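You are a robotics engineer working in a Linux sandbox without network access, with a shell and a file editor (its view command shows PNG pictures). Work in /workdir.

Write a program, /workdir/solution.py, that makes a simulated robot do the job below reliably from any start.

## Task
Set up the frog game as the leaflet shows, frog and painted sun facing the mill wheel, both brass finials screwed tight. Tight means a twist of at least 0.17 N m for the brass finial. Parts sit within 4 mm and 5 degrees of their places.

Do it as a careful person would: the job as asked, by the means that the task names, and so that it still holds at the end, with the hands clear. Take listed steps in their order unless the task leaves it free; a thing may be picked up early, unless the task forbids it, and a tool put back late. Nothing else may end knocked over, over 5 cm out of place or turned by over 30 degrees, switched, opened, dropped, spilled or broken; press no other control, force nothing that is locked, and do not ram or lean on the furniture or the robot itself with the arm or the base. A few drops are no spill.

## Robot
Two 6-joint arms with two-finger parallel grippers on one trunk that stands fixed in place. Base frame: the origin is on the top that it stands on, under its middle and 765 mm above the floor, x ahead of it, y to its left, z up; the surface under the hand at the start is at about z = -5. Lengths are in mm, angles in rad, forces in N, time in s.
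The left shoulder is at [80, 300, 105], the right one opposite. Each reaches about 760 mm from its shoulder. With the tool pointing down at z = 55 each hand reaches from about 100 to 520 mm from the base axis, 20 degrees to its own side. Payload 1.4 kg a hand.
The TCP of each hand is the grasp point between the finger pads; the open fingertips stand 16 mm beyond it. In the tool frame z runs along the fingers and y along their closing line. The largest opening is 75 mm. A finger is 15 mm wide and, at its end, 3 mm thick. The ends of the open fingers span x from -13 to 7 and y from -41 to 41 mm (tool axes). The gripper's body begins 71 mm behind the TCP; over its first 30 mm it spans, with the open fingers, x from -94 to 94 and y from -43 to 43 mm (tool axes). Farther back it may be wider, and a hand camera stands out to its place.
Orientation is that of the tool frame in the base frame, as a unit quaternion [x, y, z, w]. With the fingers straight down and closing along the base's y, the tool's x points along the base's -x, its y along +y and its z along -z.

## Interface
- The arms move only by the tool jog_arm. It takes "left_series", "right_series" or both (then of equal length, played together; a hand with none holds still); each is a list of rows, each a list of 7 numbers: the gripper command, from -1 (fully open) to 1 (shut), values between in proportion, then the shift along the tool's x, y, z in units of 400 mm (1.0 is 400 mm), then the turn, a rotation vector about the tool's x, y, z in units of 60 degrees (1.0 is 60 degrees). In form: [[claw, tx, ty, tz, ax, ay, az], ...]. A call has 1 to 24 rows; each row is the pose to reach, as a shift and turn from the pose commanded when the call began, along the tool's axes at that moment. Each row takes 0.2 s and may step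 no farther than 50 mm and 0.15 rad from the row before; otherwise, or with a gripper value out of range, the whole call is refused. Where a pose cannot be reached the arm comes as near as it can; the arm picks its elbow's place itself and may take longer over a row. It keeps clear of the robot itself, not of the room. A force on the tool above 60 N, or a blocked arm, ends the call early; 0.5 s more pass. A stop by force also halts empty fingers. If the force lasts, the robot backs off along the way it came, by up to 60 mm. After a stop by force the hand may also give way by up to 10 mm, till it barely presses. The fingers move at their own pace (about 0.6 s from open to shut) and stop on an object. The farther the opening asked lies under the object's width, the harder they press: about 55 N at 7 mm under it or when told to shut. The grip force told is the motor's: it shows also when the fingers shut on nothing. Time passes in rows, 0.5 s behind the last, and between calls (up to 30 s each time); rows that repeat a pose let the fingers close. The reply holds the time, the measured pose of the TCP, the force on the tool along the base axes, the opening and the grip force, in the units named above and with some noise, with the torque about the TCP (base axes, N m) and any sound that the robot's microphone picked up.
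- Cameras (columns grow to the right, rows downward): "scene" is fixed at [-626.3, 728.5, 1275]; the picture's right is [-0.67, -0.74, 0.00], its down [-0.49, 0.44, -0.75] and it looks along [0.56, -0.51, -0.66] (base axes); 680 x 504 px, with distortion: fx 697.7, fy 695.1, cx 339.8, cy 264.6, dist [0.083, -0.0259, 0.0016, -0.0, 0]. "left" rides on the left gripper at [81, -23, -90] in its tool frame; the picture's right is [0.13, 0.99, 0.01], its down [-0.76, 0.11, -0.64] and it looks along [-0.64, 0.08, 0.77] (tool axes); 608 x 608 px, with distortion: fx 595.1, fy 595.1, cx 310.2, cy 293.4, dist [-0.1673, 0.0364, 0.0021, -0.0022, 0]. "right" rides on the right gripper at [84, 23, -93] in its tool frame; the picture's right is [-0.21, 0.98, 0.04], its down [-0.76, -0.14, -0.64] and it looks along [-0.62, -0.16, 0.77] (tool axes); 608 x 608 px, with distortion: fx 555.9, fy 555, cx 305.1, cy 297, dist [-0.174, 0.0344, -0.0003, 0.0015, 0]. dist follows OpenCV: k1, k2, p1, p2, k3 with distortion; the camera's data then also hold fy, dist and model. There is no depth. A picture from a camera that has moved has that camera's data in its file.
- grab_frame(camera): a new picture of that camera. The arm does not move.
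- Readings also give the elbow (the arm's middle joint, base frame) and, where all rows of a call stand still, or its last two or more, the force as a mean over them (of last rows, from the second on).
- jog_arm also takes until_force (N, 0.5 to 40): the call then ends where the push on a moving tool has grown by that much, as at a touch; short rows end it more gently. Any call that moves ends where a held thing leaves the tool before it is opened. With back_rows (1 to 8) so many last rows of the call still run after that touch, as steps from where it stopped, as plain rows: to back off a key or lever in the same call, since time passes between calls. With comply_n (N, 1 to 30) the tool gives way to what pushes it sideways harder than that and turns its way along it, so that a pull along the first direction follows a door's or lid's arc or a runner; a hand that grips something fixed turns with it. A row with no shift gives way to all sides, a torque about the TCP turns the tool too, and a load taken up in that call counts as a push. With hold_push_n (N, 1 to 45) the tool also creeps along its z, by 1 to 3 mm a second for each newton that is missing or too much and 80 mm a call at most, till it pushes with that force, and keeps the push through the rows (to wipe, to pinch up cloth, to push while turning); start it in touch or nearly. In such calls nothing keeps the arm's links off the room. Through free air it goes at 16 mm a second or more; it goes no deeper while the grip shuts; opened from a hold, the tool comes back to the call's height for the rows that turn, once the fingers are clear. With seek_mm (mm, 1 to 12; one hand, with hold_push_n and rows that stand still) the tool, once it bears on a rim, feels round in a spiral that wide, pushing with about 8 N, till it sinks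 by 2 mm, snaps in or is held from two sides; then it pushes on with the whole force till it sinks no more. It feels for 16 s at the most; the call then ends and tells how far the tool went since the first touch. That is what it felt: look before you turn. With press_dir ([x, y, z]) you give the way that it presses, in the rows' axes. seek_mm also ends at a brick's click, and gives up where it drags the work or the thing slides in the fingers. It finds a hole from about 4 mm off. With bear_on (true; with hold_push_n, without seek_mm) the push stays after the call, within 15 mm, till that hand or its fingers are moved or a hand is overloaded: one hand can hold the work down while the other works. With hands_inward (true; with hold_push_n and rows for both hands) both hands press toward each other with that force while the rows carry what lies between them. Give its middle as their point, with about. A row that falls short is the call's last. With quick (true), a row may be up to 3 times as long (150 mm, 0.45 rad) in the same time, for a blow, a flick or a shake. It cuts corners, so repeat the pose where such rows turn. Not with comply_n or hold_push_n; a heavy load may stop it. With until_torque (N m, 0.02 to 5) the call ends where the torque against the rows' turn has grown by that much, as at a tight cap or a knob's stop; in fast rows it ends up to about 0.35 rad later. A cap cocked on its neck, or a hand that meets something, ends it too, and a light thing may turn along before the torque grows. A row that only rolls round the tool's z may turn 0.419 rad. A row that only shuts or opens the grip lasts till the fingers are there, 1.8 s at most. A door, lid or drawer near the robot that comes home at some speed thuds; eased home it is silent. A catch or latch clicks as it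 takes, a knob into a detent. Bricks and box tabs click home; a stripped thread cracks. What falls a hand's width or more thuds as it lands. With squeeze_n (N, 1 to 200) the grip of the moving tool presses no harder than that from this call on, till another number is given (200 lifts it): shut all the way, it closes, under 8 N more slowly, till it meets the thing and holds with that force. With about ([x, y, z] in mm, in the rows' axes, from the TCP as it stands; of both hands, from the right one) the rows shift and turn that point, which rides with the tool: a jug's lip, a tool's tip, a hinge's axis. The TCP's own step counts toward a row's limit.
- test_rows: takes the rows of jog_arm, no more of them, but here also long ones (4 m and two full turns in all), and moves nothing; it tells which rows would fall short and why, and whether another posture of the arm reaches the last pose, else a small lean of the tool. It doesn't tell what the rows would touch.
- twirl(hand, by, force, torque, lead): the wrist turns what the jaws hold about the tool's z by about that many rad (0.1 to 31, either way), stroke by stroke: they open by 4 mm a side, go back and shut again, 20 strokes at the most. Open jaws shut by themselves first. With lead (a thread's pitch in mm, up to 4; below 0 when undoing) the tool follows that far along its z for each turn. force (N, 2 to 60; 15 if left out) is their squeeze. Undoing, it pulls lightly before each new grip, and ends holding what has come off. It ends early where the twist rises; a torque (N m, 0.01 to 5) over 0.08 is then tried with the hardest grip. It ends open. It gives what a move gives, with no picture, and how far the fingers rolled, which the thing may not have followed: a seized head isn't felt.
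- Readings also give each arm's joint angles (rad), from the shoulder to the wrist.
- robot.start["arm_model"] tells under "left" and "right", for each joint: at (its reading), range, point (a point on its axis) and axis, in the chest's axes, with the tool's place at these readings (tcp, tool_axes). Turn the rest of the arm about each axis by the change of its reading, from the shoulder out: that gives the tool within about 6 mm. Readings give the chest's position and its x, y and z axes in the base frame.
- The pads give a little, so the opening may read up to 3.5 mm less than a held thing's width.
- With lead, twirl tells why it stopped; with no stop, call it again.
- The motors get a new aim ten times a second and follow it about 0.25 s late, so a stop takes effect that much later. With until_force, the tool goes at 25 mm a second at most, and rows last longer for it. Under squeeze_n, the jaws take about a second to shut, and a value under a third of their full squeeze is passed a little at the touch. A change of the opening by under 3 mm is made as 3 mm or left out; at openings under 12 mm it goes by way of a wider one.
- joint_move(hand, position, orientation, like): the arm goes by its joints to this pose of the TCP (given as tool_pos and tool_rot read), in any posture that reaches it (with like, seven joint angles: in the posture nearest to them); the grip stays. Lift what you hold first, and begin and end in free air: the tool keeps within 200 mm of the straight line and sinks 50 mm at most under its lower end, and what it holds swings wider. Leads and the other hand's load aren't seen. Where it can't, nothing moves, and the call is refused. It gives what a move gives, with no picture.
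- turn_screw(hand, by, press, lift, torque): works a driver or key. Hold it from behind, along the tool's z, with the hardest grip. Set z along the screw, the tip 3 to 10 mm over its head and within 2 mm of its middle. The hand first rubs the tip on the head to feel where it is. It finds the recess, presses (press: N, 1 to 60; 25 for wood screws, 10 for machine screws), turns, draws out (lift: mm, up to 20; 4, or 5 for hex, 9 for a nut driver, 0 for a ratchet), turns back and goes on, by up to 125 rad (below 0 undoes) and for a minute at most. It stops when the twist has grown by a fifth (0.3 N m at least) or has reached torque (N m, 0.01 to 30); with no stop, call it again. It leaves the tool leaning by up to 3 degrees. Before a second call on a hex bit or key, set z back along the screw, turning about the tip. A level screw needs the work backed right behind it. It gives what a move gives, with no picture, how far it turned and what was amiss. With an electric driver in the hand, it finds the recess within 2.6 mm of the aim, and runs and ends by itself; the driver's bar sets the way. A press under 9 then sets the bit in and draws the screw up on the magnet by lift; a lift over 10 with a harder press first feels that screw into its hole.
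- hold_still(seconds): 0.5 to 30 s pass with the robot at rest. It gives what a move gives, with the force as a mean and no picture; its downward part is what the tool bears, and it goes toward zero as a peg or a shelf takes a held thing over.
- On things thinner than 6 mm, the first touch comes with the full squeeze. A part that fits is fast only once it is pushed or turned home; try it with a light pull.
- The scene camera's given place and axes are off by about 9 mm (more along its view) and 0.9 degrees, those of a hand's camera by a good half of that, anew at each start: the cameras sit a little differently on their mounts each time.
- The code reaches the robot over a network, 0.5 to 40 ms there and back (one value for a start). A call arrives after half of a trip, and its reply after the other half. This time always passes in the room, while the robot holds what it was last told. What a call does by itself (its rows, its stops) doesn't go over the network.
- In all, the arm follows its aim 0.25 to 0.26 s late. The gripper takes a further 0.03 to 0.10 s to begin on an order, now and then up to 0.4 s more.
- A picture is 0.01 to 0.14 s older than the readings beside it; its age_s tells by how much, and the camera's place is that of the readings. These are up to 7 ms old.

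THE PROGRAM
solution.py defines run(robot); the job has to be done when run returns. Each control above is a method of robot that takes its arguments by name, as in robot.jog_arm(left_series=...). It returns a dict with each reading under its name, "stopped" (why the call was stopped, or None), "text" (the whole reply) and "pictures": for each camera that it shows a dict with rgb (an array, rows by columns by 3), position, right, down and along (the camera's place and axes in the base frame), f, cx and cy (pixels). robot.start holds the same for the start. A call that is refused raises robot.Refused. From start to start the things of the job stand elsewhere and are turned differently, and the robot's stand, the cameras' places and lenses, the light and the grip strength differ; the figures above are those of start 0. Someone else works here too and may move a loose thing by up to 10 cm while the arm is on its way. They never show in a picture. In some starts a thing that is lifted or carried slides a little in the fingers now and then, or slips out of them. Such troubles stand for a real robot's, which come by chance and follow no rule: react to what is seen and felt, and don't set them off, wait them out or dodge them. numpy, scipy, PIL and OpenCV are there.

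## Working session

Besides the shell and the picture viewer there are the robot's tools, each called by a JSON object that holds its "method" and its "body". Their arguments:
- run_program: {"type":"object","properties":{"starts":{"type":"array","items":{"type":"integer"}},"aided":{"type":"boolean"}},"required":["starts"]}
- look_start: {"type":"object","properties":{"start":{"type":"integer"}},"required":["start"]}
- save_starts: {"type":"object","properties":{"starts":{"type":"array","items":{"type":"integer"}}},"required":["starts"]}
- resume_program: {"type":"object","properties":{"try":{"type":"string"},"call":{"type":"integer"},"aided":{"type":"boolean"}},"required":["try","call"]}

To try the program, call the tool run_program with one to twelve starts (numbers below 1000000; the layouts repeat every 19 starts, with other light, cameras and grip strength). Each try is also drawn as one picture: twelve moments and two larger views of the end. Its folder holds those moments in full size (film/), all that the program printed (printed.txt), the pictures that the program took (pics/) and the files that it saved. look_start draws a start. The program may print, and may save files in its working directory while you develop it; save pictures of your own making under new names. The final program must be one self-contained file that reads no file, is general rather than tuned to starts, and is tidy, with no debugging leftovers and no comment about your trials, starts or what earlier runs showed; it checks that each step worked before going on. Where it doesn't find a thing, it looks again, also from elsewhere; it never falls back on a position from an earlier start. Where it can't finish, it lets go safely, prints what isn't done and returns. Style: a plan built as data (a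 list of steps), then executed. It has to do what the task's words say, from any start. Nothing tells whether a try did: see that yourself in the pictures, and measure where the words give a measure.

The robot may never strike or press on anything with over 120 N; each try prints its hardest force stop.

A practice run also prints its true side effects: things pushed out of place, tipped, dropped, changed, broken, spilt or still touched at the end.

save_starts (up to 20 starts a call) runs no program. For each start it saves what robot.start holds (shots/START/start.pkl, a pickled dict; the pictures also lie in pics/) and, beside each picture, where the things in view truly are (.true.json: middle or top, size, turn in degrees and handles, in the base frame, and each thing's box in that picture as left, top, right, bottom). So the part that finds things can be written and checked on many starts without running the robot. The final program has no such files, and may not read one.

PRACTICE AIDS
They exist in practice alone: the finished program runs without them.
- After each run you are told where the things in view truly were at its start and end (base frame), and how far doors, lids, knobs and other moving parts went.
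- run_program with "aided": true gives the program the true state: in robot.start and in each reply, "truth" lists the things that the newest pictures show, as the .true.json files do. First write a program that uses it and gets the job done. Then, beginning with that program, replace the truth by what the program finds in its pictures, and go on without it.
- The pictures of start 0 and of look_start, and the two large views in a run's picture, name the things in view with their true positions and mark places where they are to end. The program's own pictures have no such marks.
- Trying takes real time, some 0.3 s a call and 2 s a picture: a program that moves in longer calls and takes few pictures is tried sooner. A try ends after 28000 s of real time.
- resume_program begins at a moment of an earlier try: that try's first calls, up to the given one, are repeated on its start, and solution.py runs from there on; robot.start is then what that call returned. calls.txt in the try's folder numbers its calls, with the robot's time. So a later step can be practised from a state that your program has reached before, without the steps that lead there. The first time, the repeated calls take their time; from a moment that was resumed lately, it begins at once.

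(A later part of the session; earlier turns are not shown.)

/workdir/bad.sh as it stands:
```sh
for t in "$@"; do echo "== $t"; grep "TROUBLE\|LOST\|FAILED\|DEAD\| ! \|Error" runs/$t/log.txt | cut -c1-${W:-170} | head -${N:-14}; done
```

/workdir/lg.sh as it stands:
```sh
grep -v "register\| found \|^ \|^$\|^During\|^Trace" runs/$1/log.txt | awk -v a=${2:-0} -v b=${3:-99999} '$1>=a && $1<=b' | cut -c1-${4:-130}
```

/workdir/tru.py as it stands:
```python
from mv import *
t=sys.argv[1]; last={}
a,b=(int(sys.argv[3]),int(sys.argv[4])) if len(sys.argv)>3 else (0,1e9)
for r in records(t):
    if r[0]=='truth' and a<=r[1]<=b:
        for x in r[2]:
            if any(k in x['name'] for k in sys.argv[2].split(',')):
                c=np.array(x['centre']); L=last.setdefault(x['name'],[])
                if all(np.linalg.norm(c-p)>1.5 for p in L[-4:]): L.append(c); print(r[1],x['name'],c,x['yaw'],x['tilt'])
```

{"method": "run_program", "body": {"starts": [39,43,48,50,53,55,56,42,52,49], "aided": true}}

```text
start 39: the program ran to its end; ended at 2527 s after 1112 calls; force stops 1, the hardest at 61 N; side effects: sp wheel on the floor; picture: runs/047_start39/film.png
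truly, at the start (base frame, mm): frog game cabinet middle [439.0, -249.0, 31.0], turned -98.0 degrees; grooved post middle [267.0, -34.0, 78.0], turned 88.0 degrees; side fence middle [340.0, 84.0, 64.0], turned -92.0 degrees; mill fork middle [380.0, -435.0, 34.0], turned 88.0 degrees; arched bridge middle [214.0, -658.0, 17.0], turned 60.0 degrees; grooved post middle [407.0, -38.0, 78.0], turned 88.0 degrees; side fence middle [338.0, 24.0, 64.0], turned -92.0 degrees; mill fork middle [367.0, -517.0, 35.0], turned 180.0 degrees; arched bridge middle [476.0, -636.0, 17.0], turned -3.0 degrees; sun panel middle [342.0, 144.0, 77.0], turned 178.0 degrees; mill wheel middle [345.0, -660.0, 25.0], turned 146.0 degrees; brass frog middle [513.0, -569.0, 42.0], turned -38.0 degrees; brass finial middle [358.0, -570.0, 25.0], turned -170.0 degrees; brass finial middle [407.0, -501.0, 25.0], turned 26.0 degrees; crown capper middle [387.0, 438.0, 185.0], turned 0.0 degrees; unsealed sauce bottle middle [567.0, 286.0, 107.0], turned -26.0 degrees
truly, at the end (base frame, mm): frog game cabinet middle [463.0, -167.0, 31.0], turned -115.0 degrees; grooved post middle [402.0, 64.0, 78.0], turned 117.0 degrees; side fence middle [407.0, 203.0, 64.0], turned -62.0 degrees; mill fork middle [375.0, -156.0, 73.0], turned 65.0 degrees; arched bridge middle [240.0, -334.0, 8.0], turned 177.0 degrees; grooved post middle [525.0, 131.0, 78.0], turned 118.0 degrees; side fence middle [435.0, 150.0, 64.0], turned -62.0 degrees; mill fork middle [374.0, -330.0, 87.0], turned -117.0 degrees; arched bridge middle [487.0, -553.0, 8.0], turned 65.0 degrees; sun panel middle [380.0, 256.0, 77.0], turned -152.0 degrees; brass frog middle [461.0, -166.0, 81.0], turned -115.0 degrees; brass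 finial middle [190.0, -496.0, 16.0], turned -23.0 degrees; frog board middle [398.0, -347.0, 66.0], turned -27.0 degrees
truly, parts that move: capper bell slides from 0 (shut) to 20 (open) mm: -0 at the start, -0 to -0 on the way, -0 at the end
FAILED 2 the fork can't be gripped where it is

start 43: the program ran to its end; ended at 2384 s after 1233 calls; force stops 0; side effects: none; picture: runs/047_start43/film.png
truly, at the start (base frame, mm): frog game cabinet middle [441.0, -208.0, 29.0], turned -92.0 degrees; grooved post middle [265.0, 7.0, 77.0], turned 87.0 degrees; side fence middle [340.0, 124.0, 63.0], turned -93.0 degrees; mill fork middle [359.0, -395.0, 33.0], turned -92.0 degrees; arched bridge middle [136.0, -536.0, 23.0], turned -110.0 degrees; grooved post middle [405.0, 1.0, 77.0], turned -88.0 degrees; side fence middle [337.0, 64.0, 63.0], turned -93.0 degrees; mill fork middle [357.0, -455.0, 33.0], turned -92.0 degrees; arched bridge middle [314.0, -601.0, 15.0], turned -153.0 degrees; sun panel middle [343.0, 184.0, 76.0], turned 177.0 degrees; mill wheel middle [455.0, -513.0, 23.0], turned 138.0 degrees; brass frog middle [309.0, -403.0, 41.0], turned 174.0 degrees; brass finial middle [188.0, -378.0, 23.0], turned -100.0 degrees; brass finial middle [413.0, -382.0, 23.0], turned -24.0 degrees; unsealed sauce bottle middle [589.0, 276.0, 105.0], turned 25.0 degrees; frog board middle [346.0, -484.0, 15.0], turned -92.0 degrees
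truly, at the end (base frame, mm): frog game cabinet middle [441.0, -208.0, 29.0], turned -92.0 degrees; grooved post middle [546.0, -337.0, 101.0], turned -2.0 degrees; side fence middle [466.0, -83.0, 102.0], turned -92.0 degrees; mill fork middle [355.0, -231.0, 71.0], turned -92.0 degrees; arched bridge middle [353.0, -284.0, 73.0], turned -92.0 degrees; grooved post middle [555.0, -86.0, 101.0], turned -93.0 degrees; side fence middle [457.0, -333.0, 102.0], turned -92.0 degrees; mill fork middle [357.0, -178.0, 71.0], turned -92.0 degrees; arched bridge middle [359.0, -125.0, 73.0], turned 88.0 degrees; sun panel middle [551.0, -212.0, 123.0], turned -92.0 degrees; mill wheel middle [357.0, -204.0, 84.0], turned -92.0 degrees; brass frog middle [438.0, -207.0, 80.0], turned -92.0 degrees; brass finial middle [546.0, -337.0, 176.0], turned 1.0 degrees; brass finial middle [555.0, -86.0, 176.0], turned -67.0 degrees; frog board middle [346.0, -484.0, 15.0], turned -92.0 degrees
truly, parts that move: capper bell slides from 0 (shut) to 20 (open) mm: -0 at the start, -0 to -0 on the way, -0 at the end

start 48: the program ran to its end; ended at 3599 s after 1781 calls; force stops 0; side effects: none; picture: runs/047_start48/film.png
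truly, at the start (base frame, mm): frog game cabinet middle [404.0, -251.0, 30.0], turned -94.0 degrees; grooved post middle [273.0, -46.0, 78.0], turned -91.0 degrees; side fence middle [344.0, 73.0, 64.0], turned -91.0 degrees; mill fork middle [315.0, -435.0, 34.0], turned -86.0 degrees; arched bridge middle [121.0, -635.0, 24.0], turned 140.0 degrees; grooved post middle [413.0, -48.0, 78.0], turned -176.0 degrees; side fence middle [343.0, 13.0, 64.0], turned -91.0 degrees; mill fork middle [311.0, -495.0, 34.0], turned -94.0 degrees; arched bridge middle [251.0, -641.0, 16.0], turned 138.0 degrees; sun panel middle [345.0, 133.0, 77.0], turned -1.0 degrees; mill wheel middle [299.0, -551.0, 24.0], turned -94.0 degrees; brass frog middle [247.0, -422.0, 42.0], turned 112.0 degrees; brass finial middle [403.0, -590.0, 24.0], turned 21.0 degrees; crown capper middle [402.0, 456.0, 184.0], turned -4.0 degrees; unsealed sauce bottle middle [552.0, 213.0, 106.0], turned -37.0 degrees; frog board middle [299.0, -524.0, 16.0], turned -94.0 degrees
truly, at the end (base frame, mm): frog game cabinet middle [396.0, -120.0, 30.0], turned -69.0 degrees; grooved post middle [544.0, -196.0, 102.0], turned -158.0 degrees; side fence middle [278.0, 170.0, 64.0], turned -76.0 degrees; mill fork middle [327.0, -176.0, 72.0], turned -69.0 degrees; arched bridge middle [288.0, -77.0, 74.0], turned -68.0 degrees; grooved post middle [375.0, 71.0, 78.0], turned -163.0 degrees; side fence middle [293.0, 112.0, 64.0], turned -76.0 degrees; mill fork middle [308.0, -126.0, 72.0], turned -69.0 degrees; arched bridge middle [346.0, -225.0, 74.0], turned 111.0 degrees; mill wheel middle [317.0, -149.0, 85.0], turned 111.0 degrees; brass frog middle [394.0, -121.0, 81.0], turned -69.0 degrees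; brass finial middle [403.0, -590.0, 24.0], turned 21.0 degrees; brass finial middle [122.0, -449.0, 19.0], turned 98.0 degrees; frog board middle [299.0, -524.0, 16.0], turned -94.0 degrees; fence board middle [285.0, 141.0, 19.0], turned -76.0 degrees
truly, parts that move: capper bell slides from 0 (shut) to 20 (open) mm: -0 at the start, -0 to -0 on the way, -0 at the end
FAILED 7 the post is not where it was

start 50: the program ran to its end; ended at 2427 s after 1246 calls; force stops 0; side effects: none; picture: runs/047_start50/film.png
truly, at the start (base frame, mm): frog game cabinet middle [440.0, -259.0, 26.0], turned -86.0 degrees; grooved post middle [250.0, -71.0, 74.0], turned 95.0 degrees; side fence middle [309.0, 54.0, 60.0], turned -85.0 degrees; mill fork middle [359.0, -475.0, 29.0], turned 84.0 degrees; arched bridge middle [260.0, -692.0, 20.0], turned -148.0 degrees; grooved post middle [389.0, -60.0, 74.0], turned 96.0 degrees; side fence middle [314.0, -6.0, 60.0], turned -85.0 degrees; mill fork middle [385.0, -494.0, 29.0], turned -91.0 degrees; arched bridge middle [363.0, -623.0, 29.0], turned -164.0 degrees; sun panel middle [305.0, 114.0, 73.0], turned 5.0 degrees; mill wheel middle [255.0, -399.0, 11.0], turned -112.0 degrees; brass frog middle [507.0, -641.0, 38.0], turned 98.0 degrees; brass finial middle [436.0, -485.0, 20.0], turned 54.0 degrees; brass finial middle [531.0, -473.0, 20.0], turned -120.0 degrees; unsealed sauce bottle middle [504.0, 283.0, 103.0], turned 15.0 degrees; frog board middle [373.0, -544.0, 12.0], turned -86.0 degrees
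truly, at the end (base frame, mm): frog game cabinet middle [440.0, -259.0, 26.0], turned -86.0 degrees; grooved post middle [558.0, -377.0, 98.0], turned 4.0 degrees; side fence middle [453.0, -133.0, 99.0], turned -86.0 degrees; mill fork middle [357.0, -291.0, 68.0], turned 94.0 degrees; arched bridge middle [350.0, -184.0, 70.0], turned 93.0 degrees; grooved post middle [542.0, -127.0, 98.0], turned 92.0 degrees; side fence middle [469.0, -382.0, 99.0], turned -86.0 degrees; mill fork middle [354.0, -237.0, 68.0], turned -86.0 degrees; arched bridge middle [360.0, -344.0, 70.0], turned 93.0 degrees; sun panel middle [550.0, -253.0, 120.0], turned -86.0 degrees; mill wheel middle [356.0, -264.0, 81.0], turned -86.0 degrees; brass frog middle [437.0, -259.0, 77.0], turned -87.0 degrees; brass finial middle [558.0, -377.0, 174.0], turned 30.0 degrees; brass finial middle [542.0, -127.0, 174.0], turned -126.0 degrees; frog board middle [373.0, -544.0, 12.0], turned -86.0 degrees; fence board middle [312.0, 24.0, 15.0], turned -85.0 degrees
truly, parts that move: capper bell slides from 0 (shut) to 20 (open) mm: -0 at the start, -0 to -0 on the way, -0 at the end

start 53: the program ran to its end; ended at 3080 s after 1584 calls; force stops 0; side effects: none; picture: runs/047_start53/film.png
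truly, at the start (base frame, mm): frog game cabinet middle [449.0, -294.0, 23.0], turned -86.0 degrees; grooved post middle [257.0, -77.0, 70.0], turned 94.0 degrees; side fence middle [318.0, 47.0, 56.0], turned -86.0 degrees; mill fork middle [386.0, -488.0, 27.0], turned -86.0 degrees; arched bridge middle [248.0, -648.0, 25.0], turned -73.0 degrees; grooved post middle [396.0, -68.0, 70.0], turned 94.0 degrees; side fence middle [322.0, -12.0, 56.0], turned -86.0 degrees; mill fork middle [390.0, -548.0, 27.0], turned -86.0 degrees; arched bridge middle [530.0, -506.0, 9.0], turned -105.0 degrees; sun panel middle [315.0, 107.0, 69.0], turned -176.0 degrees; mill wheel middle [470.0, -636.0, 16.0], turned 103.0 degrees; brass frog middle [321.0, -516.0, 34.0], turned 107.0 degrees; brass finial middle [268.0, -433.0, 8.0], turned 63.0 degrees; brass finial middle [444.0, -465.0, 17.0], turned 36.0 degrees; unsealed sauce bottle middle [522.0, 270.0, 99.0], turned -40.0 degrees; crown capper middle [351.0, 407.0, 177.0], turned 4.0 degrees
truly, at the end (base frame, mm): frog game cabinet middle [465.0, -292.0, 23.0], turned -85.0 degrees; grooved post middle [585.0, -406.0, 94.0], turned 4.0 degrees; side fence middle [474.0, -165.0, 95.0], turned -85.0 degrees; mill fork middle [382.0, -326.0, 65.0], turned -85.0 degrees; arched bridge middle [387.0, -379.0, 66.0], turned -84.0 degrees; grooved post middle [563.0, -157.0, 94.0], turned 95.0 degrees; side fence middle [496.0, -414.0, 95.0], turned -85.0 degrees; mill fork middle [378.0, -272.0, 65.0], turned -85.0 degrees; arched bridge middle [373.0, -219.0, 66.0], turned 95.0 degrees; sun panel middle [574.0, -282.0, 116.0], turned -85.0 degrees; mill wheel middle [380.0, -300.0, 77.0], turned 95.0 degrees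; brass frog middle [461.0, -292.0, 73.0], turned -85.0 degrees; brass finial middle [585.0, -406.0, 170.0], turned 28.0 degrees; brass finial middle [563.0, -157.0, 170.0], turned 3.0 degrees; capper bell middle [352.0, 392.0, 257.0], slid to -0.0 (shut 0.0, open 20.0); crown capper middle [351.0, 407.0, 177.0], turned 4.0 degrees
truly, parts that move: capper bell slides from 0 (shut) to 20 (open) mm: -0 at the start, -0 to -0 on the way, -0 at the end; capper lever turns from -80 (shut) to 20 (open) degrees: -80 at the start, -80 to -80 on the way, -80 at the end

start 55: the program ran to its end; ended at 2571 s after 1287 calls; force stops 0; side effects: none; picture: runs/047_start55/film.png
truly, at the start (base frame, mm): frog game cabinet middle [427.0, -287.0, 26.0], turned -93.0 degrees; grooved post middle [275.0, -32.0, 73.0], turned -12.0 degrees; side fence middle [369.0, 71.0, 59.0], turned -102.0 degrees; mill fork middle [349.0, -467.0, 30.0], turned -103.0 degrees; arched bridge middle [152.0, -640.0, 9.0], turned -117.0 degrees; grooved post middle [412.0, -62.0, 73.0], turned 78.0 degrees; side fence middle [356.0, 12.0, 59.0], turned -102.0 degrees; mill fork middle [335.0, -504.0, 29.0], turned -74.0 degrees; arched bridge middle [483.0, -533.0, 12.0], turned -154.0 degrees; sun panel middle [382.0, 129.0, 72.0], turned -12.0 degrees; mill wheel middle [417.0, -649.0, 20.0], turned -164.0 degrees; brass finial middle [422.0, -486.0, 20.0], turned -129.0 degrees; brass finial middle [377.0, -545.0, 20.0], turned 16.0 degrees; crown capper middle [426.0, 425.0, 180.0], turned -4.0 degrees; capper bell middle [425.0, 410.0, 260.0], slid to -0.0 (shut 0.0, open 20.0); frog board middle [334.0, -556.0, 11.0], turned -94.0 degrees
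truly, at the end (base frame, mm): frog game cabinet middle [428.0, -287.0, 26.0], turned -92.0 degrees; grooved post middle [533.0, -417.0, 97.0], turned -94.0 degrees; side fence middle [454.0, -163.0, 98.0], turned -92.0 degrees; mill fork middle [343.0, -310.0, 68.0], turned -92.0 degrees; arched bridge middle [340.0, -363.0, 69.0], turned 88.0 degrees; grooved post middle [544.0, -167.0, 97.0], turned -3.0 degrees; side fence middle [444.0, -413.0, 98.0], turned -92.0 degrees; mill fork middle [345.0, -256.0, 68.0], turned -93.0 degrees; arched bridge middle [347.0, -203.0, 69.0], turned 87.0 degrees; sun panel middle [538.0, -292.0, 119.0], turned -92.0 degrees; mill wheel middle [344.0, -284.0, 81.0], turned 87.0 degrees; brass frog middle [425.0, -287.0, 76.0], turned -92.0 degrees; brass finial middle [544.0, -167.0, 173.0], turned -171.0 degrees; brass finial middle [533.0, -417.0, 173.0], turned 1.0 degrees; capper bell middle [425.0, 410.0, 260.0], slid to -0.0 (shut 0.0, open 20.0); crown capper middle [426.0, 425.0, 180.0], turned -4.0 degrees
truly, parts that move: capper bell slides from 0 (shut) to 20 (open) mm: -0 at the start, -0 to -0 on the way, -0 at the end

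start 56: the program ran to its end; ended at 2569 s after 1292 calls; force stops 0; side effects: none; picture: runs/047_start56/film.png
truly, at the start (base frame, mm): frog game cabinet middle [455.0, -252.0, 30.0], turned -85.0 degrees; grooved post middle [268.0, -50.0, 77.0], turned -85.0 degrees; side fence middle [327.0, 76.0, 63.0], turned -85.0 degrees; mill fork middle [429.0, -445.0, 33.0], turned 81.0 degrees; arched bridge middle [224.0, -605.0, 13.0], turned 172.0 degrees; grooved post middle [408.0, -37.0, 77.0], turned 95.0 degrees; side fence middle [332.0, 16.0, 63.0], turned -85.0 degrees; mill fork middle [408.0, -519.0, 34.0], turned -85.0 degrees; arched bridge middle [348.0, -548.0, 16.0], turned -11.0 degrees; sun panel middle [322.0, 136.0, 76.0], turned -175.0 degrees; mill wheel middle [400.0, -646.0, 24.0], turned 69.0 degrees; brass frog middle [566.0, -575.0, 41.0], turned 5.0 degrees; brass finial middle [350.0, -471.0, 24.0], turned 3.0 degrees; brass finial middle [294.0, -442.0, 24.0], turned 154.0 degrees; unsealed sauce bottle middle [533.0, 349.0, 106.0], turned 20.0 degrees; crown capper middle [342.0, 447.0, 184.0], turned 5.0 degrees
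truly, at the end (base frame, mm): frog game cabinet middle [455.0, -252.0, 30.0], turned -85.0 degrees; grooved post middle [575.0, -367.0, 101.0], turned -85.0 degrees; side fence middle [465.0, -125.0, 102.0], turned -85.0 degrees; mill fork middle [373.0, -285.0, 72.0], turned 95.0 degrees; arched bridge middle [364.0, -179.0, 73.0], turned 95.0 degrees; grooved post middle [554.0, -118.0, 101.0], turned 95.0 degrees; side fence middle [486.0, -375.0, 102.0], turned -85.0 degrees; mill fork middle [368.0, -232.0, 72.0], turned -85.0 degrees; arched bridge middle [377.0, -339.0, 73.0], turned -85.0 degrees; sun panel middle [565.0, -243.0, 123.0], turned -85.0 degrees; mill wheel middle [371.0, -257.0, 85.0], turned 95.0 degrees; brass frog middle [452.0, -252.0, 80.0], turned -85.0 degrees; brass finial middle [554.0, -118.0, 177.0], turned -2.0 degrees; brass finial middle [575.0, -367.0, 177.0], turned 131.0 degrees; frog board middle [400.0, -550.0, 15.0], turned -86.0 degrees; unsealed sauce bottle middle [533.0, 349.0, 106.0], turned 20.0 degrees
truly, parts that move: capper bell slides from 0 (shut) to 20 (open) mm: -0 at the start, -0 to -0 on the way, -0 at the end

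start 42: the program ran to its end; ended at 786 s after 380 calls; force stops 0; side effects: none; picture: runs/047_start42/film.png
truly, at the start (base frame, mm): frog game cabinet middle [377.0, -324.0, 31.0], turned -98.0 degrees; grooved post middle [222.0, -103.0, 79.0], turned -90.0 degrees; side fence middle [290.0, 18.0, 65.0], turned -90.0 degrees; mill fork middle [257.0, -498.0, 34.0], turned 171.0 degrees; arched bridge middle [52.0, -636.0, 25.0], turned -123.0 degrees; grooved post middle [362.0, -102.0, 79.0], turned 90.0 degrees; side fence middle [291.0, -42.0, 65.0], turned -90.0 degrees; mill fork middle [267.0, -561.0, 35.0], turned -107.0 degrees; arched bridge middle [272.0, -598.0, 17.0], turned 21.0 degrees; sun panel middle [290.0, 78.0, 78.0], turned -180.0 degrees; mill wheel middle [392.0, -625.0, 25.0], turned -133.0 degrees; brass frog middle [175.0, -441.0, 34.0], turned 10.0 degrees; brass finial middle [460.0, -547.0, 13.0], turned 83.0 degrees; brass finial middle [374.0, -709.0, 25.0], turned 55.0 degrees; crown capper middle [422.0, 381.0, 185.0], turned -8.0 degrees; frog board middle [253.0, -589.0, 17.0], turned -98.0 degrees
truly, at the end (base frame, mm): frog game cabinet middle [377.0, -324.0, 31.0], turned -98.0 degrees; grooved post middle [222.0, -103.0, 79.0], turned -90.0 degrees; side fence middle [290.0, 18.0, 65.0], turned -90.0 degrees; mill fork middle [289.0, -339.0, 73.0], turned -98.0 degrees; grooved post middle [362.0, -102.0, 79.0], turned 90.0 degrees; side fence middle [291.0, -42.0, 65.0], turned -90.0 degrees; mill fork middle [267.0, -561.0, 35.0], turned -107.0 degrees; arched bridge middle [272.0, -598.0, 17.0], turned 21.0 degrees; sun panel middle [290.0, 78.0, 78.0], turned -180.0 degrees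; mill wheel middle [394.0, -627.0, 25.0], turned -133.0 degrees; brass frog middle [374.0, -324.0, 82.0], turned -99.0 degrees; brass finial middle [460.0, -547.0, 13.0], turned 83.0 degrees; capper bell middle [420.0, 367.0, 265.0], slid to -0.0 (shut 0.0, open 20.0); frog board middle [253.0, -589.0, 17.0], turned -98.0 degrees; crown capper middle [422.0, 381.0, 185.0], turned -8.0 degrees; fence board middle [291.0, -12.0, 20.0], turned -90.0 degrees
truly, parts that move: capper bell slides from 0 (shut) to 20 (open) mm: -0 at the start, -0 to -0 on the way, -0 at the end; capper lever turns from -80 (shut) to 20 (open) degrees: -80 at the start, -80 to -80 on the way, -80 at the end
es/imgproc/src/imgwarp.cpp:1703: error: (-215:Assertion failed) !_map1.empty() in function 'remap'

start 52: the program ran to its end; ended at 860 s after 417 calls; force stops 0; side effects: none; picture: runs/047_start52/film.png
truly, at the start (base frame, mm): frog game cabinet middle [357.0, -353.0, 30.0], turned -102.0 degrees; grooved post middle [247.0, -134.0, 77.0], turned 163.0 degrees; side fence middle [341.0, -32.0, 63.0], turned -102.0 degrees; mill fork middle [243.0, -522.0, 34.0], turned -102.0 degrees; arched bridge middle [15.0, -672.0, 12.0], turned -35.0 degrees; grooved post middle [384.0, -164.0, 77.0], turned 163.0 degrees; side fence middle [328.0, -90.0, 63.0], turned -102.0 degrees; mill fork middle [254.0, -563.0, 33.0], turned 67.0 degrees; arched bridge middle [148.0, -713.0, 16.0], turned 145.0 degrees; sun panel middle [354.0, 27.0, 76.0], turned -12.0 degrees; mill wheel middle [280.0, -620.0, 23.0], turned -154.0 degrees; brass frog middle [-15.0, -473.0, 20.0], turned 161.0 degrees; brass finial middle [381.0, -557.0, 24.0], turned -134.0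 degrees; brass finial middle [275.0, -690.0, 24.0], turned -53.0 degrees; crown capper middle [456.0, 348.0, 184.0], turned -12.0 degrees; capper bell middle [452.0, 333.0, 264.0], slid to -0.0 (shut 0.0, open 20.0)
truly, at the end (base frame, mm): frog game cabinet middle [357.0, -353.0, 30.0], turned -102.0 degrees; grooved post middle [247.0, -134.0, 77.0], turned 163.0 degrees; side fence middle [341.0, -32.0, 63.0], turned -102.0 degrees; mill fork middle [269.0, -361.0, 72.0], turned -102.0 degrees; arched bridge middle [15.0, -672.0, 12.0], turned -35.0 degrees; grooved post middle [384.0, -164.0, 77.0], turned 163.0 degrees; side fence middle [328.0, -90.0, 63.0], turned -102.0 degrees; mill fork middle [280.0, -308.0, 72.0], turned 78.0 degrees; arched bridge middle [148.0, -713.0, 16.0], turned 145.0 degrees; sun panel middle [354.0, 27.0, 76.0], turned -12.0 degrees; mill wheel middle [275.0, -333.0, 84.0], turned 78.0 degrees; brass frog middle [355.0, -352.0, 80.0], turned -103.0 degrees; brass finial middle [381.0, -557.0, 24.0], turned -134.0 degrees; brass finial middle [275.0, -690.0, 24.0], turned -53.0 degrees; capper bell middle [452.0, 333.0, 264.0], slid to -0.0 (shut 0.0, open 20.0); crown capper middle [456.0, 348.0, 184.0], turned -12.0 degrees
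truly, parts that move: capper bell slides from 0 (shut) to 20 (open) mm: -0 at the start, -0 to -0 on the way, -0 at the end; capper lever turns from -80 (shut) to 20 (open) degrees: -80 at the start, -80 to -80 on the way, -80 at the end
FAILED 3 the right arm finds no place to look from

start 49: the program ran to its end; ended at 2497 s after 1286 calls; force stops 0; side effects: none; picture: runs/047_start49/film.png
truly, at the start (base frame, mm): frog game cabinet middle [424.0, -223.0, 21.0], turned -90.0 degrees; grooved post middle [263.0, -29.0, 69.0], turned 9.0 degrees; side fence middle [324.0, 95.0, 55.0], turned -86.0 degrees; mill fork middle [360.0, -429.0, 25.0], turned -88.0 degrees; arched bridge middle [161.0, -589.0, 15.0], turned 88.0 degrees; grooved post middle [403.0, -20.0, 69.0], turned 90.0 degrees; side fence middle [328.0, 35.0, 55.0], turned -86.0 degrees; mill fork middle [362.0, -511.0, 24.0], turned -7.0 degrees; arched bridge middle [307.0, -439.0, 7.0], turned -91.0 degrees; sun panel middle [331.0, 147.0, 65.0], turned 178.0 degrees; mill wheel middle [485.0, -604.0, 15.0], turned -96.0 degrees; brass frog middle [356.0, -573.0, 33.0], turned -106.0 degrees; brass finial middle [502.0, -424.0, 15.0], turned -60.0 degrees; brass finial middle [225.0, -403.0, 15.0], turned -132.0 degrees; unsealed sauce bottle middle [554.0, 317.0, 97.0], turned -55.0 degrees; crown capper middle [378.0, 482.0, 175.0], turned 0.0 degrees
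truly, at the end (base frame, mm): frog game cabinet middle [425.0, -223.0, 21.0], turned -90.0 degrees; grooved post middle [534.0, -349.0, 93.0], turned 0.0 degrees; side fence middle [447.0, -98.0, 94.0], turned -90.0 degrees; mill fork middle [339.0, -249.0, 63.0], turned -91.0 degrees; arched bridge middle [340.0, -142.0, 65.0], turned -90.0 degrees; grooved post middle [535.0, -98.0, 93.0], turned 88.0 degrees; side fence middle [444.0, -348.0, 94.0], turned -90.0 degrees; mill fork middle [340.0, -195.0, 63.0], turned 89.0 degrees; arched bridge middle [339.0, -302.0, 65.0], turned 90.0 degrees; sun panel middle [535.0, -224.0, 115.0], turned -90.0 degrees; mill wheel middle [339.0, -223.0, 76.0], turned -91.0 degrees; brass frog middle [422.0, -223.0, 72.0], turned -90.0 degrees; brass finial middle [535.0, -98.0, 168.0], turned -91.0 degrees; brass finial middle [534.0, -349.0, 168.0], turned -40.0 degrees; crown capper middle [378.0, 482.0, 175.0], turned 0.0 degrees; frog board middle [352.0, -519.0, 7.0], turned -89.0 degrees
truly, parts that move: capper bell slides from 0 (shut) to 20 (open) mm: -0 at the start, -0 to -0 on the way, -0 at the end
```

```bash
cd /workdir; sed -i 's/TROUBLE\\|LOST/TROUBLE\\|AGAIN\\|CABINET\\|LOST/' bad.sh; W=120 N=12 sh bad.sh 047_start{39,48,42,52,53,43,50,55,56,49}; tail -22 runs/047_start42/log.txt | cut -c1-160
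```

```text
== 047_start39
172 TROUBLE the fingers missed the frog
188 TROUBLE the fingers missed the frog
207 TROUBLE the fingers missed the frog
338 ! None ['heard: thud, thud, thud']
350 AGAIN the cabinet is not to be seen
364 AGAIN the cabinet is not to be seen
378 AGAIN the cabinet is not to be seen
394 AGAIN the cabinet is not to be seen
394 TROUBLE the cabinet is not to be seen
432 AGAIN the cabinet is not to be seen
445 AGAIN the cabinet is not to be seen
460 AGAIN the cabinet is not to be seen
== 047_start48
377 TROUBLE the fingers missed the bridge
394 TROUBLE the fingers missed the bridge
586 LOST the post is not where it was
701 TROUBLE a post is not to be found
819 TROUBLE a post is not to be found
907 AGAIN the cabinet is not to be seen
920 AGAIN the cabinet is not to be seen
934 AGAIN the cabinet is not to be seen
947 AGAIN the cabinet is not to be seen
947 TROUBLE the cabinet is not to be seen
984 AGAIN the cabinet is not to be seen
1008 AGAIN the cabinet is not to be seen
== 047_start42
== 047_start52
377 AGAIN the wheel has slid in the fingers
416 TROUBLE the right arm finds no place to look from
416 TROUBLE the right arm finds no place to look from
416 TROUBLE the right arm finds no place to look from
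416 TROUBLE the right arm finds no place to look from
416 TROUBLE the right arm finds no place to look from
416 TROUBLE the right arm finds no place to look from
416 TROUBLE the right arm finds no place to look from
416 TROUBLE the right arm finds no place to look from
416 TROUBLE the right arm finds no place to look from
416 FAILED 3 the right arm finds no place to look from
== 047_start53
284 AGAIN the fork has slid in the fingers
386 LOST the bridge is not where it was
470 ! stopped in row 5 (right hand): the held thing left the tool; the commanded pose is now the []
470 LOST the bridge has slipped out of the fingers
771 ! stopped in row 3 (right hand): the held thing left the tool; the commanded pose is now the []
872 AGAIN the fence finds no way into its seat
887 CABINET (5.17 0.02)
887 AGAIN the cabinet has moved
900 CABINET (1.62 0.01)
900 AGAIN the cabinet has moved
910 AGAIN the fence has slid in the fingers
943 CABINET (4.86 0.02)
== 047_start43
== 047_start50
675 ! stopped in row 20 (right hand): the held thing left the tool; the commanded pose is now th []
== 047_start55
326 TROUBLE the fingers missed the wheel
348 AGAIN the wheel has slid in the fingers
404 AGAIN the bridge has slid in the fingers
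699 ! stopped in row 13 (right hand): the held thing left the tool; the commanded pose is now th []
== 047_start56
453 AGAIN the bridge has slid in the fingers
455 AGAIN the bridge sits too far askew in the fingers
455 AGAIN the bridge sits too far askew in the fingers
455 AGAIN the bridge sits too far askew in the fingers
455 TROUBLE the bridge sits too far askew in the fingers
696 ! stopped in row 10 (right hand): the held thing left the tool; the commanded pose is now th []
== 047_start49
317 TROUBLE the fingers missed the wheel
    steps(fresh(robot),range(13))
    ~~~~~^^^^^^^^^^^^^^^^^^^^^^^^
  File "solution.py", line 2459, in steps
    try: w.carry_out(PLAN[k])
         ~~~~~~~~~~~^^^^^^^^^
  File "solution.py", line 2366, in carry_out
    thing = thing or (self.loose(step.part) if last_seen is None else self.seek(step.part, last_seen))
                      ~~~~~~~~~~^^^^^^^^^^^
  File "solution.py", line 2304, in loose
    return self.seek(name, self.right.base)
           ~~~~~~~~~^^^^^^^^^^^^^^^^^^^^^^^
  File "solution.py", line 1880, in seek
    views += self.survey(spots, distance)
             ~~~~~~~~~~~^^^^^^^^^^^^^^^^^
  File "solution.py", line 1720, in survey
    shown = lens.inside(uv, 40) & (sample(lens.open_map(), uv) > 0.95)
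                                   ~~~~~~^^^^^^^^^^^^^^^^^^^^^
  File "solution.py", line 216, in sample
    out = cv2.remap(image, flat[..., 0], flat[..., 1], cv2.INTER_LINEAR, borderMode=border)
cv2.error: OpenCV(4.12.0) /io/opencv/modules/imgproc/src/imgwarp.cpp:1703: error: (-215:Assertion failed) !_map1.empty() in function 'remap'
```

```bash
cd /workdir && sh lg.sh 047_start39 150 345 | grep -v "hover\|locate\|cabinet"; python3 tru.py 047_start39 fork,board,cabinet 150 350 | tail -20; python3 mv.py 047_start39 300 v325-345
```

```text
154 survey 20 952 [154.0 10.0 2.0 0.0]
154 ## step 0 frog
163  examine frog 0.62 1325.31 (0.29 0.01) 0.70
163  move 0 2.00 1.20
167  take frog 44 0.53 434.58 [-1.0 -0.3 0.4]
169   shut 46.70 [0.4 -0.1 -2.1]
172 TROUBLE the fingers missed the frog
178  examine frog 0.61 1397.08 (1.59 0.03) 1.48
178  move 0 3.27 1.82
183  take frog 44 0.56 447.97 [-0.2 0.2 0.8]
185   shut 46.50 [-0.6 -0.3 -1.3]
188 TROUBLE the fingers missed the frog
196  examine frog 0.61 1386.49 (1.16 0.03) 2.54
196  move 0 3.57 1.20
202  take frog 44 0.54 448.11 [1.5 -0.3 -0.4]
204   shut 46.50 [1.1 -0.3 -0.1]
207 TROUBLE the fingers missed the frog
213  examine frog 0.62 1396.63 (1.67 0.01) 1.38
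213  move None 3.82 1.20
217  take frog 44 0.64 456.38 [-0.1 -0.0 -0.1]
219   shut 46.40 [-0.9 0.2 -1.7]
220   lift 0 [-2.4 1.3 -4.8]
221   weight 1.85 46.40
225   set down [0.3 0.3 2.7]
235  examine frog 0.64 1408.80 (3.28 0.01) 1.44
235  move 0 0.65 0
238  take frog 44 0.63 444.94 [0.8 0.2 -0.9]
240   shut 45.40 [2.0 0.7 -1.2]
241   lift 0 [-0.3 1.1 -2.7]
242   weight 2.47 45.40
242 ## held
264   dip [0.8 0.0 -4.9]
266   lowered 1 [0.6 0.2 0.9] [0.1 -0.4 -0.0]
271  sits rl 0.57 [0.5 -0.1 1.2] [-0.2 -1.2 0.1]
271 ## step 1 fork
280  examine fork 0.68 484.17 (2.29 0.02) 1.90
280  move 0 0.49 0
283  take fork 12 0.75 163.64 [0.0 0.1 -0.1]
285   shut 11.40 [0.6 -0.6 -0.6]
286   lift 0 [-0.7 0.1 -2.8]
287   weight 0.66 11.40
287 ## held
313   dip [0.2 -0.1 -6.0]
315   lowered 1 [-0.2 0.9 0.6] [0.3 -0.4 0.3]
320  sits rl 0.60 [-0.5 0.3 0.2] [0.2 0.0 -0.1]
320 ## step 2 fork
329  examine fork 0.59 382.22 (1.55 0.03) 2.84
329  move 1 0.55 0
332  take fork 12 0.72 118.19 [0.8 -0.2 0.7]
334   shut 11.60 [-0.1 1.0 -1.0]
335   lift 0 [-1.7 0.9 -7.1]
336   lift 0.50 [-2.0 0.9 -6.8]
337   weight 0.64 11.20
337 ## held
338 ! None ['heard: thud, thud, thud']
150 frog game cabinet [ 439. -249.   31.] -98.0 0
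150 mill fork [ 380. -435.   34.] 88.0 0
150 mill fork [ 367. -517.   35.] 180.0 0
150 frog board [ 357. -547.   16.] -90.0 0
247 fence board [340.  54.  19.] -92.0 0
291 mill fork [ 351. -264.   98.] 82.0 0
303 mill fork [ 351. -265.   92.] 82.0 1
308 mill fork [ 352. -264.   93.] 82.0 1
319 mill fork [ 351. -265.   73.] 82.0 0
319 mill fork [ 367. -517.   35.] -180.0 0
342 frog game cabinet [ 441. -245.   31.] -97.0 0
342 mill fork [ 353. -262.   73.] 84.0 0
342 mill fork [ 384. -201.  136.] -100.0 13
342 frog board [ 414. -217.  125.] -11.0 17
347 mill fork [ 383. -198.  135.] -99.0 13
347 frog board [ 414. -214.  125.] -11.0 17
```

```bash
cd /workdir && ls && wc -l src/* && ls runs | tail -15
```

```text
__pycache__
b.sh
ba.pkl
ba.py
bad.sh
cabfit.py
cam.py
chk.py
crops.py
dev.py
ed.py
ex1.py
ex10.py
ex11.py
ex12.py
ex13.py
ex14.py
ex15.py
ex16.py
ex2.py
ex3.py
ex4.py
ex5.py
ex6.py
ex7.py
ex8.py
ex9.py
exhead.py
fitall.py
frogpose.pkl
kcal.py
kcal2.py
kcal3.py
kin.py
lg.sh
lib.py
mfit.py
mon.sh
mon.txt
mont.py
mv.py
par.sh
pics
runs
shots
sim.py
solution.py
src
src_ctx5
start0
sv
t1.py
t10.py
t11.py
t12.py
t13.py
t14.py
t15.py
t16.py
t17.py
t18.py
t19.py
t2.py
t20.py
t21.py
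t22.py
t23.py
t24.py
t25.py
t26.py
t27.py
t28.py
t29.py
t3.py
t30.py
t31.py
t32.py
t33.py
t34.py
t35.py
t36.py
t37.py
t38.py
t39.py
t4.py
t40.py
t41.py
t42.py
t43.py
t44.py
t45.py
t46.py
t47.py
t48.py
t49.py
t5.py
t50.py
t51.py
t52.py
t53.py
t6.py
t7.py
t8.py
t9.py
tab.py
tr.py
tru.py
v
vw.py
   115 src/a_base.py
   254 src/b_cam.py
   207 src/b_solid.py
   207 src/c_parts.py
   280 src/d_arm.py
   341 src/e_room.py
   224 src/f_find.py
   279 src/g_scout.py
   382 src/h_fit.py
   108 src/i_job.py
  2397 total
043_start33
043_start35
043_start38
046_start27
046_start28
047_start39
047_start42
047_start43
047_start48
047_start49
047_start50
047_start52
047_start53
047_start55
047_start56
```

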